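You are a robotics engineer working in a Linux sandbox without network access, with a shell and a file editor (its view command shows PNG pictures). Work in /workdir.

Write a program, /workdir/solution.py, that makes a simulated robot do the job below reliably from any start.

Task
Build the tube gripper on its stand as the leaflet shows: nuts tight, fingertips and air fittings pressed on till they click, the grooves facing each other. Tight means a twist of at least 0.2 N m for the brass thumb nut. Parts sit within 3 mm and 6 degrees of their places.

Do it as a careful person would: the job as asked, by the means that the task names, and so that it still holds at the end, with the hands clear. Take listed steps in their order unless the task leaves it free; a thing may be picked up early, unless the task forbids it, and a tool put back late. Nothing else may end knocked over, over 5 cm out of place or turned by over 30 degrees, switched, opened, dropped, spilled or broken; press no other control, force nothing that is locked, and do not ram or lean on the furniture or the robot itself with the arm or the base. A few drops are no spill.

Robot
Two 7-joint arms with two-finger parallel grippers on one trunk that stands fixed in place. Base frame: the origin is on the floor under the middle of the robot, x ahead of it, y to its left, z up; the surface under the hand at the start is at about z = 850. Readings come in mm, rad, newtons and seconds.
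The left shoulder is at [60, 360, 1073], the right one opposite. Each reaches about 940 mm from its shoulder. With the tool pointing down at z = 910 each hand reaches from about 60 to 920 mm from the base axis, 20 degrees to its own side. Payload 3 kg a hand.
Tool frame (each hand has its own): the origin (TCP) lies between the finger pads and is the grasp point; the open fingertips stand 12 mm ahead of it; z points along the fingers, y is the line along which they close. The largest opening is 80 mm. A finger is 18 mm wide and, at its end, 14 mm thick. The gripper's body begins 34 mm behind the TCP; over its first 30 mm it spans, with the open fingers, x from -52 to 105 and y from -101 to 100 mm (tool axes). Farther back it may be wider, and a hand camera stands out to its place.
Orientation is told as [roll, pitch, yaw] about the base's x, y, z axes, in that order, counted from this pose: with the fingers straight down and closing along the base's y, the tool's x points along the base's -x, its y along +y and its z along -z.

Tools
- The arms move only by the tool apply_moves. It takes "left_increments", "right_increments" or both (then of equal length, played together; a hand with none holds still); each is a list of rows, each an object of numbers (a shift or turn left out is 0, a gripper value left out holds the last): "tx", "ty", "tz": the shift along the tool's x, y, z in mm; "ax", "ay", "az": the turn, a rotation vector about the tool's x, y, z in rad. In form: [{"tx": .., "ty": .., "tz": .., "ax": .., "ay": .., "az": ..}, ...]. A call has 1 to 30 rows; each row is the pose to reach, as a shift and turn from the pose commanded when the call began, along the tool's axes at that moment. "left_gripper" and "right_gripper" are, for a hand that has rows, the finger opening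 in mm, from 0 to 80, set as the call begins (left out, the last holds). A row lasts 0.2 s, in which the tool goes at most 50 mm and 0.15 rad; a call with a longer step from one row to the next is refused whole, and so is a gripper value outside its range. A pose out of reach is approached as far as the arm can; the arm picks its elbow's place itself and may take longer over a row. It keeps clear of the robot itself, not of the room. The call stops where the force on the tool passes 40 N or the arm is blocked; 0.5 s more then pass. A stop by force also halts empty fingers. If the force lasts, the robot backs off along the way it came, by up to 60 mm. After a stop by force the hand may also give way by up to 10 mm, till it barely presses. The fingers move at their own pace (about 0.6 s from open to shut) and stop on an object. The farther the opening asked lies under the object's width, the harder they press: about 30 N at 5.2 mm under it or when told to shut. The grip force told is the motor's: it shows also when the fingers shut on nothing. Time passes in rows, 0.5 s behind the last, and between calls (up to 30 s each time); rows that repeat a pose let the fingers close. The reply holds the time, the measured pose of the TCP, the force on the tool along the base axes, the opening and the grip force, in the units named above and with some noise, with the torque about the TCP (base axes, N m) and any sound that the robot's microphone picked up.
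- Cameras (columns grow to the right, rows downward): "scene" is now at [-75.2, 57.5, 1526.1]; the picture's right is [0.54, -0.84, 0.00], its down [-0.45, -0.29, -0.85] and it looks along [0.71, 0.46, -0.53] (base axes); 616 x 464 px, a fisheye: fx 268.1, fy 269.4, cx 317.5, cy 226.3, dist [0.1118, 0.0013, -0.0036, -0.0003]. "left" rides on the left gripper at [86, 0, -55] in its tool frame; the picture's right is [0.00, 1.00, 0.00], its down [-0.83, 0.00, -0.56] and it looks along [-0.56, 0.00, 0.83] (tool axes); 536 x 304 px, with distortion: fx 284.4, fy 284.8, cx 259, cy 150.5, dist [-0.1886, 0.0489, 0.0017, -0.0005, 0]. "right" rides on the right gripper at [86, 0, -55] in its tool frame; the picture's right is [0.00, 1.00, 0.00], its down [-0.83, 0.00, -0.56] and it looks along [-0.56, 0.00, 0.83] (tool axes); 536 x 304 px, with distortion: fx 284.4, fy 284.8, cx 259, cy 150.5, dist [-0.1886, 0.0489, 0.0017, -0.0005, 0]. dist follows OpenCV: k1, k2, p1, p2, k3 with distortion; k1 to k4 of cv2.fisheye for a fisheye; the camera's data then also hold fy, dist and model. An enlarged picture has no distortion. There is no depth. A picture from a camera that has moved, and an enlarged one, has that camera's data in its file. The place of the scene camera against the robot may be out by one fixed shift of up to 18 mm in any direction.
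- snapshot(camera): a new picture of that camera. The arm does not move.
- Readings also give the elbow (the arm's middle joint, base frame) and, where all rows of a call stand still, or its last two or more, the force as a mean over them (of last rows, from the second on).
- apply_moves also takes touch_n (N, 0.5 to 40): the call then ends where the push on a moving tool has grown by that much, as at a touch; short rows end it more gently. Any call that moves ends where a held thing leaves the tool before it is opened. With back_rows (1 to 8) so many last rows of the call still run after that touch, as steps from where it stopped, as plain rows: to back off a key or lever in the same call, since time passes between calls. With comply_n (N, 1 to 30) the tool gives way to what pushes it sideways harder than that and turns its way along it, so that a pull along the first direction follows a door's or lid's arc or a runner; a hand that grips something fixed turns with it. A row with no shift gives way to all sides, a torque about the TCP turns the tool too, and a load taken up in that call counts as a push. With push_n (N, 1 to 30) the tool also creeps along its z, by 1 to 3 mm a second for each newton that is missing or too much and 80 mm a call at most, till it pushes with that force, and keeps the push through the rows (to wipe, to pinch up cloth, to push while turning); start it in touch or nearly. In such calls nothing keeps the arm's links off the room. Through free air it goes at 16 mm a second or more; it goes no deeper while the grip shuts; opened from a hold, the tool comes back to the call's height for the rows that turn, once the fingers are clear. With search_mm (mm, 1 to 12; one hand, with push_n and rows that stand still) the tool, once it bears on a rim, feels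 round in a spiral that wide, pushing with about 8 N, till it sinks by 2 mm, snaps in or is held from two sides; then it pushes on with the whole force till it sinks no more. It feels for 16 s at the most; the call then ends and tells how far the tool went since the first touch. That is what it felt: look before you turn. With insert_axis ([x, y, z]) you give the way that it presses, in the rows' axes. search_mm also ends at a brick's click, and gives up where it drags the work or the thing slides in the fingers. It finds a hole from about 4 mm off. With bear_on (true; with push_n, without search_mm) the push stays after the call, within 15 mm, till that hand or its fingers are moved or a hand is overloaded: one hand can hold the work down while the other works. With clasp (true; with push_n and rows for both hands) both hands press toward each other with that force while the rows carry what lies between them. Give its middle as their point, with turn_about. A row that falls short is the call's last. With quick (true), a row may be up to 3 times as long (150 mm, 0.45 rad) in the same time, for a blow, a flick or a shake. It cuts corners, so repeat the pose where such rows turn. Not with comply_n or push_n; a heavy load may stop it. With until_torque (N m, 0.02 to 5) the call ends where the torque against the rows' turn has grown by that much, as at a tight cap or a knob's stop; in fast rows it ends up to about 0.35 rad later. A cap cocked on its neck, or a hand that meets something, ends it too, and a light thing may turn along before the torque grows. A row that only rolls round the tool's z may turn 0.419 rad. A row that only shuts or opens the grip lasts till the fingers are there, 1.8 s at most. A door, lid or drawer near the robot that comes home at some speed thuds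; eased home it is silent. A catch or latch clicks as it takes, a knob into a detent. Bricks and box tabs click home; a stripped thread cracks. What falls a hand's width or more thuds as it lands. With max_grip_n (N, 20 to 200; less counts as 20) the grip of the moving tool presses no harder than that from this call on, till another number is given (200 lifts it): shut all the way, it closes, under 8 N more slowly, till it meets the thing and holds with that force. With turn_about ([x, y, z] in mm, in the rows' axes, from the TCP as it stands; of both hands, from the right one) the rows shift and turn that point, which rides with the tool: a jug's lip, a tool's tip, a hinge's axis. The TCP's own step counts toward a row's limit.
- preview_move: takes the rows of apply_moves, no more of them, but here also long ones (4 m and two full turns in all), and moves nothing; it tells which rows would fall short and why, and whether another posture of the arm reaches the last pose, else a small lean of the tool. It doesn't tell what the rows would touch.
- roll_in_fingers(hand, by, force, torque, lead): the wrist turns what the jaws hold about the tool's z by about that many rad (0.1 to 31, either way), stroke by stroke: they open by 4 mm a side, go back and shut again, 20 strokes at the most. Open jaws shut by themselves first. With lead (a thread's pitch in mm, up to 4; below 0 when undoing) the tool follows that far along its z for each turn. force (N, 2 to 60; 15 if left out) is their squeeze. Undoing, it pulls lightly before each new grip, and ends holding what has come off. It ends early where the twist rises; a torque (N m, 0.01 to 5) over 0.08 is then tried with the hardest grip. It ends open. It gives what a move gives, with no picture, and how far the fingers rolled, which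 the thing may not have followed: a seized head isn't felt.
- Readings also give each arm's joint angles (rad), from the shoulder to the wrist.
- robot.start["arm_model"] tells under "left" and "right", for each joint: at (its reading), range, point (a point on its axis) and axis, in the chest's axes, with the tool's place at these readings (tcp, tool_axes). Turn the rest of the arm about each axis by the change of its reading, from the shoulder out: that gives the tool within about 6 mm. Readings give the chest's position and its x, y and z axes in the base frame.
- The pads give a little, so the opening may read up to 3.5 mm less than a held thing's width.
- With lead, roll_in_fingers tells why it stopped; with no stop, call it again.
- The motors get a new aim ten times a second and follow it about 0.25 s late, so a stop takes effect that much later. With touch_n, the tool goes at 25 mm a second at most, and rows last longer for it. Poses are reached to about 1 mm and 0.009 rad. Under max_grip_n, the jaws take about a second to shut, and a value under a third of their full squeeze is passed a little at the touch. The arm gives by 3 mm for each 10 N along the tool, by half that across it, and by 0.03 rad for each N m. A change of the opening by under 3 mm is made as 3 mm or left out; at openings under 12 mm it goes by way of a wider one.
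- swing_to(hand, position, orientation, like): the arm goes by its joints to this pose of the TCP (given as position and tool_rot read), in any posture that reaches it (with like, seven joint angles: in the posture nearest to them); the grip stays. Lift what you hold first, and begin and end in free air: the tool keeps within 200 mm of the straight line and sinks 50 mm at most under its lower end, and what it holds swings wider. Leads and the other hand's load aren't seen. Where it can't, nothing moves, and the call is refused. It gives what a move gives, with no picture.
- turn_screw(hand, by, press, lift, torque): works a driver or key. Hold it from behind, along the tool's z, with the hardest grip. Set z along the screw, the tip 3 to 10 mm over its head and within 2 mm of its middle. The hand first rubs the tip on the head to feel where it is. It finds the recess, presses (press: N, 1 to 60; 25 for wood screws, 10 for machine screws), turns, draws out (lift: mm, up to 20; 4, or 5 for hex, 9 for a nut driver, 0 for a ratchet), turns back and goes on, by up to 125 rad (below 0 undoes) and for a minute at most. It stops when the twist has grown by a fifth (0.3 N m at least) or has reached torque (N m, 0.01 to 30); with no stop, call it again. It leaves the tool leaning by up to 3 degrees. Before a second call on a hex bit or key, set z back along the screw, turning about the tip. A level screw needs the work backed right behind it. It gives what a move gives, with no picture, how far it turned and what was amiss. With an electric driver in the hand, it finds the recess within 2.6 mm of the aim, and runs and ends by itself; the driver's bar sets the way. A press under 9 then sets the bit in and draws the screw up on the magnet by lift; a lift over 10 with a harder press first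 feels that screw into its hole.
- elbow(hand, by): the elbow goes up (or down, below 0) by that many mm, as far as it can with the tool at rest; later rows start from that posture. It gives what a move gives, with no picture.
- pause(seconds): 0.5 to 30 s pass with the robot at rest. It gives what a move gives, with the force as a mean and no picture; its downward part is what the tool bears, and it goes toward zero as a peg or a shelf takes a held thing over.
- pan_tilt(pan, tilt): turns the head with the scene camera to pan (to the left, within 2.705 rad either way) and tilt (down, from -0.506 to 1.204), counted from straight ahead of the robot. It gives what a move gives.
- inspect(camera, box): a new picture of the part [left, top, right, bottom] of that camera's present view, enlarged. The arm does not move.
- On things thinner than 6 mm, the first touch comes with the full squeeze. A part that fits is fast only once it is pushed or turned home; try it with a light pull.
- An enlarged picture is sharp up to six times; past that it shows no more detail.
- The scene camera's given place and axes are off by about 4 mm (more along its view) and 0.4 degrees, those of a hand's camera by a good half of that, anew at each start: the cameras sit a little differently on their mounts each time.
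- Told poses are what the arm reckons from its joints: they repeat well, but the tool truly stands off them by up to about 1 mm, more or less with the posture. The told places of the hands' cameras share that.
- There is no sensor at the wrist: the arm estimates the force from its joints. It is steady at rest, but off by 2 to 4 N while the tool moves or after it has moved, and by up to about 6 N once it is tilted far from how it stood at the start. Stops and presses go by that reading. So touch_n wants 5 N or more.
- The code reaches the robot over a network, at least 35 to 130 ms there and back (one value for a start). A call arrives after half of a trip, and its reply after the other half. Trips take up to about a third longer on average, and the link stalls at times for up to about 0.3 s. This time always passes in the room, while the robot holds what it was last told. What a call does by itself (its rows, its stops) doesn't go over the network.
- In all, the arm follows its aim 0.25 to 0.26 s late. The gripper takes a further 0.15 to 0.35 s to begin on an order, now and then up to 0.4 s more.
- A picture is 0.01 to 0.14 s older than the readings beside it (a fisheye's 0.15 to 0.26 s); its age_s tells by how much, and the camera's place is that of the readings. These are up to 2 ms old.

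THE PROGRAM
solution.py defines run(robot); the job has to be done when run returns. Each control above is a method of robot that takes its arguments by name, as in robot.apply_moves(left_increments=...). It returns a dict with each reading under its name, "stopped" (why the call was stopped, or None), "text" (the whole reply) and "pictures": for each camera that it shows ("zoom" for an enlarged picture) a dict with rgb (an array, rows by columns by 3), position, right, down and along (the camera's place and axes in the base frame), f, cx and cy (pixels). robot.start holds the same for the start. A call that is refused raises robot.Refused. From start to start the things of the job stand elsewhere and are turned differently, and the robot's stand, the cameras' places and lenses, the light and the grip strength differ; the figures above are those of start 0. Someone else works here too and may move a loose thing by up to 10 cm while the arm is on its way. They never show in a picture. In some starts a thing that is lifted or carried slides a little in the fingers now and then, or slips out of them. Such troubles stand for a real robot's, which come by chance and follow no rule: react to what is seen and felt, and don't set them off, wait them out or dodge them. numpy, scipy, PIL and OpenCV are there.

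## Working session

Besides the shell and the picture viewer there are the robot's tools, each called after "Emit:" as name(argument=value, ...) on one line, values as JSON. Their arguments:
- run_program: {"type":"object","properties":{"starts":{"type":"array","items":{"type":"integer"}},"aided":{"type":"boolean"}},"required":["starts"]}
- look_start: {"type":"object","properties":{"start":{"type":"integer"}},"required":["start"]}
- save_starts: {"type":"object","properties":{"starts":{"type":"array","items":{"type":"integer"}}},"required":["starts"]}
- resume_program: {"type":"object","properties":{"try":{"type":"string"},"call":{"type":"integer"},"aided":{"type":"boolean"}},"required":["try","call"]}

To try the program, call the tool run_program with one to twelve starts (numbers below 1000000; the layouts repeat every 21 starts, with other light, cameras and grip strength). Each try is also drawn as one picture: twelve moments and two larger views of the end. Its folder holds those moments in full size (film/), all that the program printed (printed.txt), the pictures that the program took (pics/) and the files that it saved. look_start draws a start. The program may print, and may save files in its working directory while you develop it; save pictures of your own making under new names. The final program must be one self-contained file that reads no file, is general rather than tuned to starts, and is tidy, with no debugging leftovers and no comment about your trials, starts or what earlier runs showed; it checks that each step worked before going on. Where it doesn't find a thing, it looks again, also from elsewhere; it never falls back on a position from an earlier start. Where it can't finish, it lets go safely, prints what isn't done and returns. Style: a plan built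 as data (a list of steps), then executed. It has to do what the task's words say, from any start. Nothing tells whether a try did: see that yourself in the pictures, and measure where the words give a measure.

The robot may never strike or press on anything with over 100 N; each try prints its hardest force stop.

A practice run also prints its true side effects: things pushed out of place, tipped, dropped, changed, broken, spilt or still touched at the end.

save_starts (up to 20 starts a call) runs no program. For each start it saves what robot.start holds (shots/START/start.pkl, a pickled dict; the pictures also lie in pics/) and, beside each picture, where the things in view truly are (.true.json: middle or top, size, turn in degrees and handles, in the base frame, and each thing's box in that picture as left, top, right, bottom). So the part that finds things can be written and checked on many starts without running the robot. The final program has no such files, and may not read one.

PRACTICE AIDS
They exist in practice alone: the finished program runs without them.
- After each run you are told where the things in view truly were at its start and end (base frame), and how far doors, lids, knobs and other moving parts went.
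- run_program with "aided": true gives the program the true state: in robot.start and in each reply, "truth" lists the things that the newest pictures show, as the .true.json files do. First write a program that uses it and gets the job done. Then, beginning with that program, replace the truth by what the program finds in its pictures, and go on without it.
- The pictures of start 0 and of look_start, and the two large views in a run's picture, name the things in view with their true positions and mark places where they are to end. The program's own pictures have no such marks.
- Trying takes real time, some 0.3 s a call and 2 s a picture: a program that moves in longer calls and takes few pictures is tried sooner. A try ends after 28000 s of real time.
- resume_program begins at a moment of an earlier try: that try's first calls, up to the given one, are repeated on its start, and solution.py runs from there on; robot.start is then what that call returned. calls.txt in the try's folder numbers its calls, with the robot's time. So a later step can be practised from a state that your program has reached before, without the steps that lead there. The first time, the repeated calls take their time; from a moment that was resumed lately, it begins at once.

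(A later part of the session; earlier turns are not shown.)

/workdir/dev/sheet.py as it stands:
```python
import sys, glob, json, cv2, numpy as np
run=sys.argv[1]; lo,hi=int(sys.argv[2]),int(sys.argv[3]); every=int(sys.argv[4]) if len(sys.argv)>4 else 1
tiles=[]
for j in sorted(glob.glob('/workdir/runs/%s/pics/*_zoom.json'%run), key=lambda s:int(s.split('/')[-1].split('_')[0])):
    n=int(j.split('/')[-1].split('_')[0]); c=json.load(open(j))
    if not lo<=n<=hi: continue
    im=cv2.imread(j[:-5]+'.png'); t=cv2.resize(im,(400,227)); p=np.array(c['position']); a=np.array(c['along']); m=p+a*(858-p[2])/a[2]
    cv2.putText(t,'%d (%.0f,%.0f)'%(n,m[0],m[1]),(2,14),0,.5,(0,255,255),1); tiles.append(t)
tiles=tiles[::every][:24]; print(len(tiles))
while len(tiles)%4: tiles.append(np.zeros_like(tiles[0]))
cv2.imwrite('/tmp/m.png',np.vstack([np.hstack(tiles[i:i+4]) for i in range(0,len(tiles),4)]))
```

View /tmp/e.png

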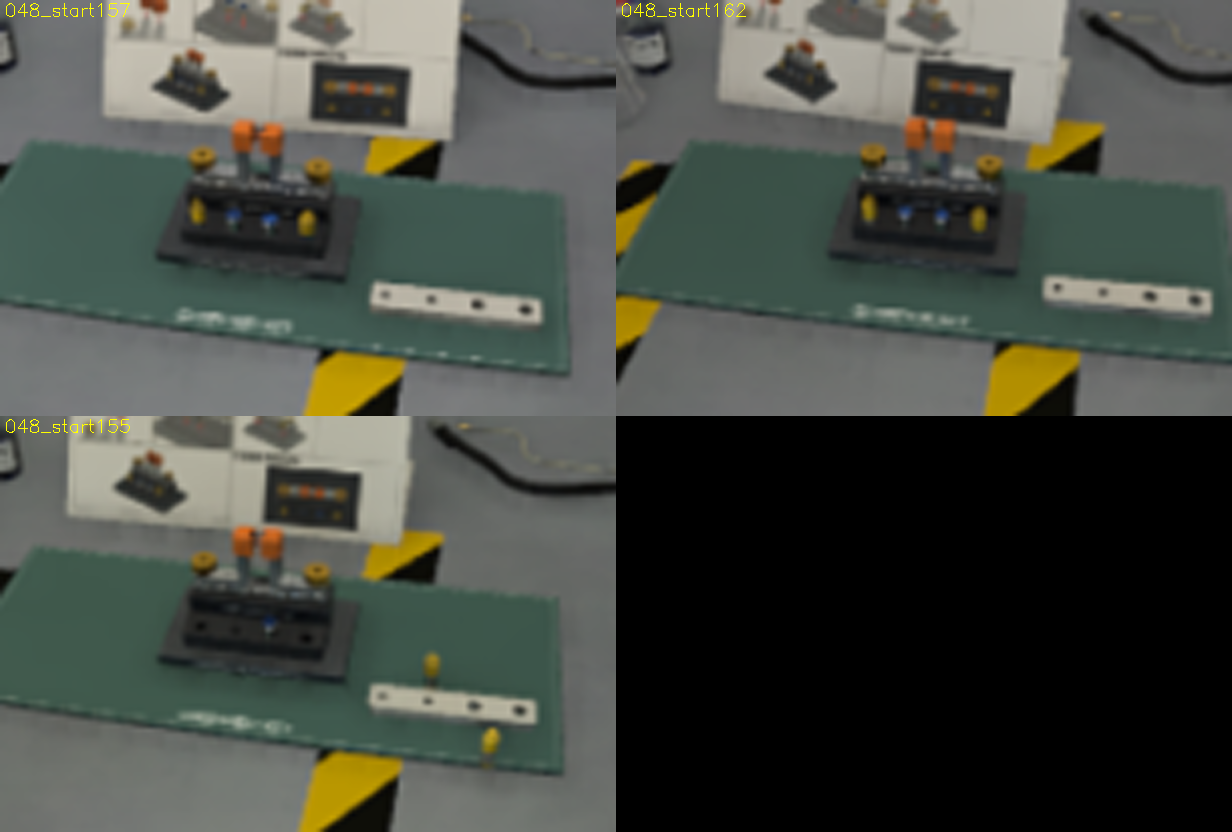

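```bash
cd /workdir; sed -n 822,850p runs/048_start155/calls.txt | tr '\n' ';'; python dev/sheet.py 048_start155 824 880
```

```text
822 1361.5 s inspect;823 1362.8 s apply_moves;824 1362.9 s inspect;825 1371.9 s apply_moves;826 1372.7 s apply_moves;827 1377.8 s apply_moves;828 1379.2 s apply_moves;829 1380.3 s apply_moves;830 1380.5 s inspect;831 1380.6 s inspect;832 1381.6 s apply_moves;833 1381.7 s inspect;834 1382.7 s apply_moves;835 1382.8 s inspect;836 1388.4 s apply_moves;837 1388.5 s inspect;838 1391.7 s apply_moves;839 1394.3 s apply_moves;840 1394.5 s inspect;841 1395.7 s apply_moves;842 1395.8 s inspect;843 1397.0 s apply_moves;844 1397.2 s inspect;845 1404.9 s apply_moves;846 1406.0 s apply_moves;847 1411.1 s apply_moves;848 1412.3 s apply_moves;849 1413.4 s apply_moves;850 1413.5 s inspect;22
```

View /tmp/m.png

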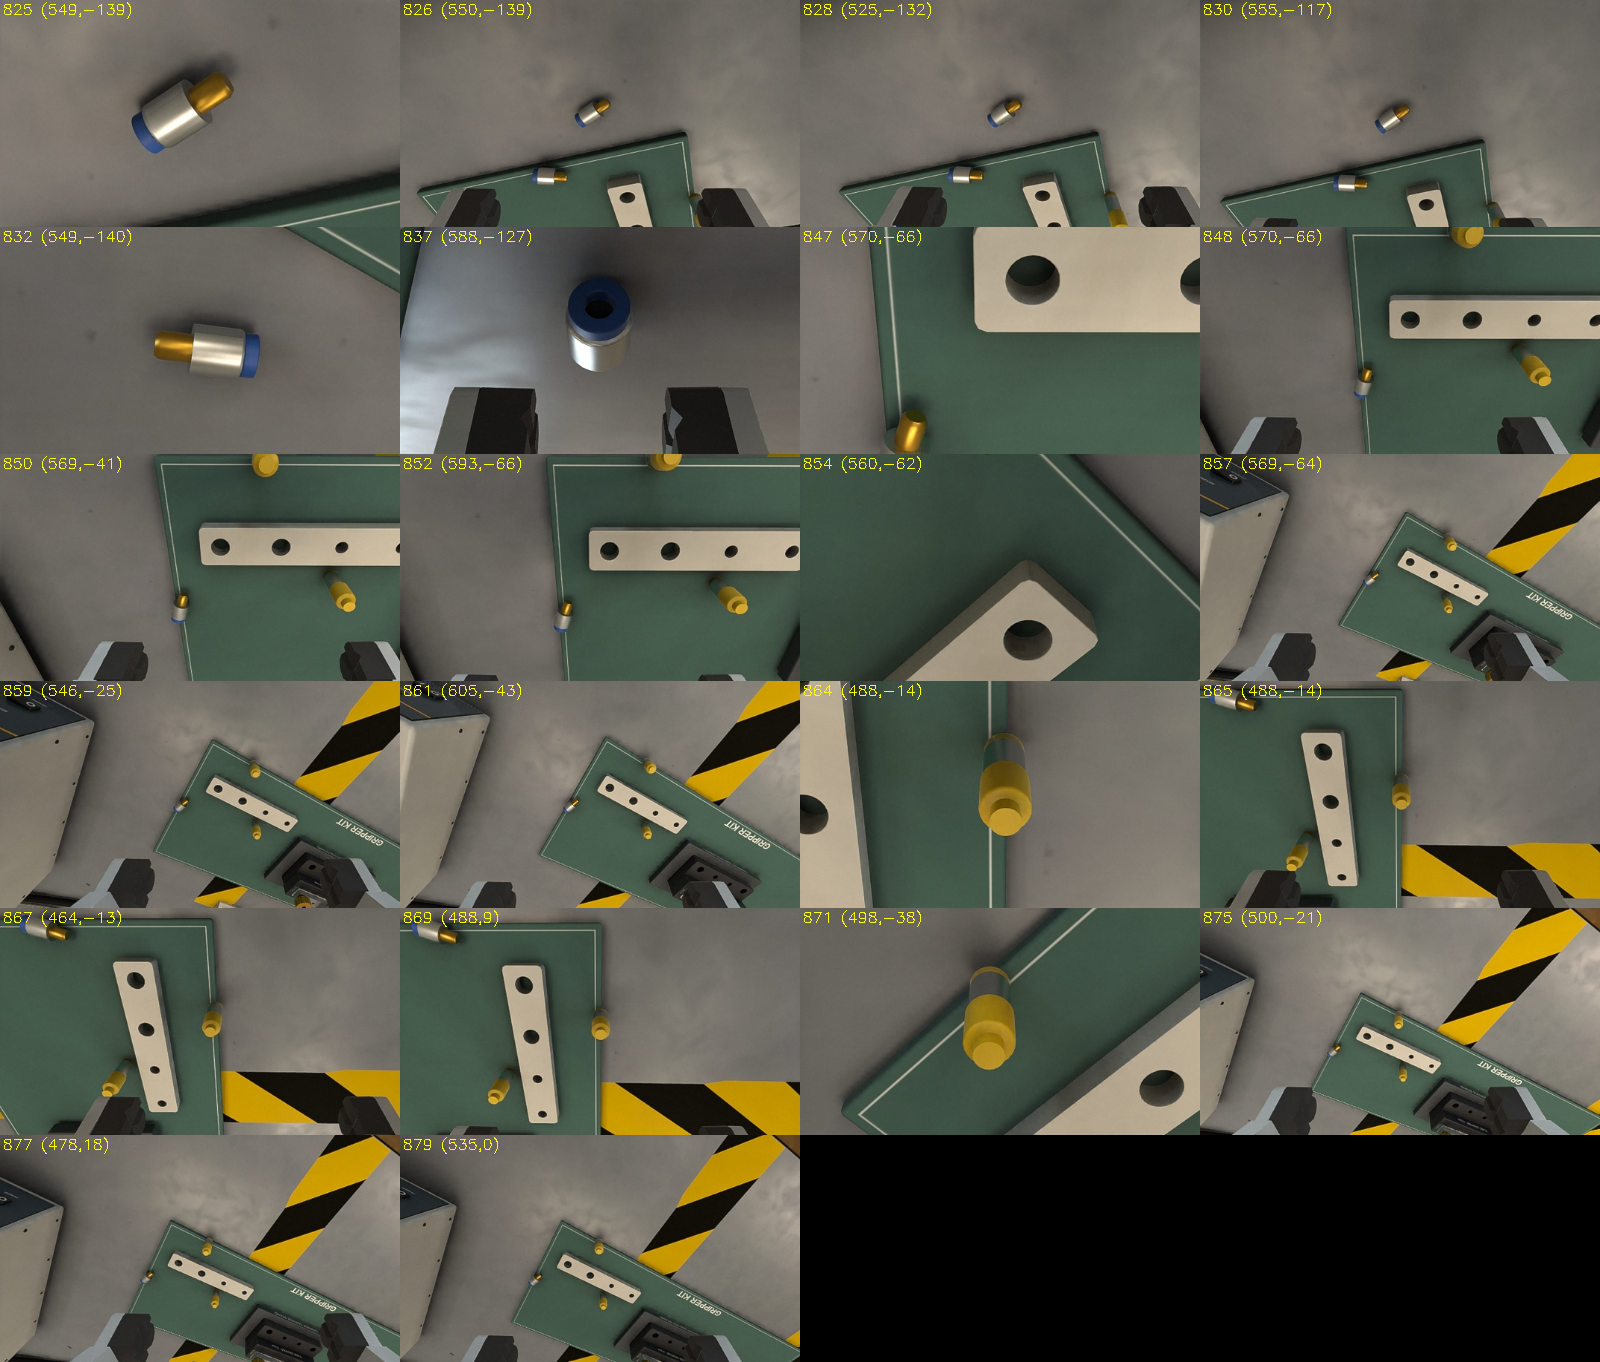

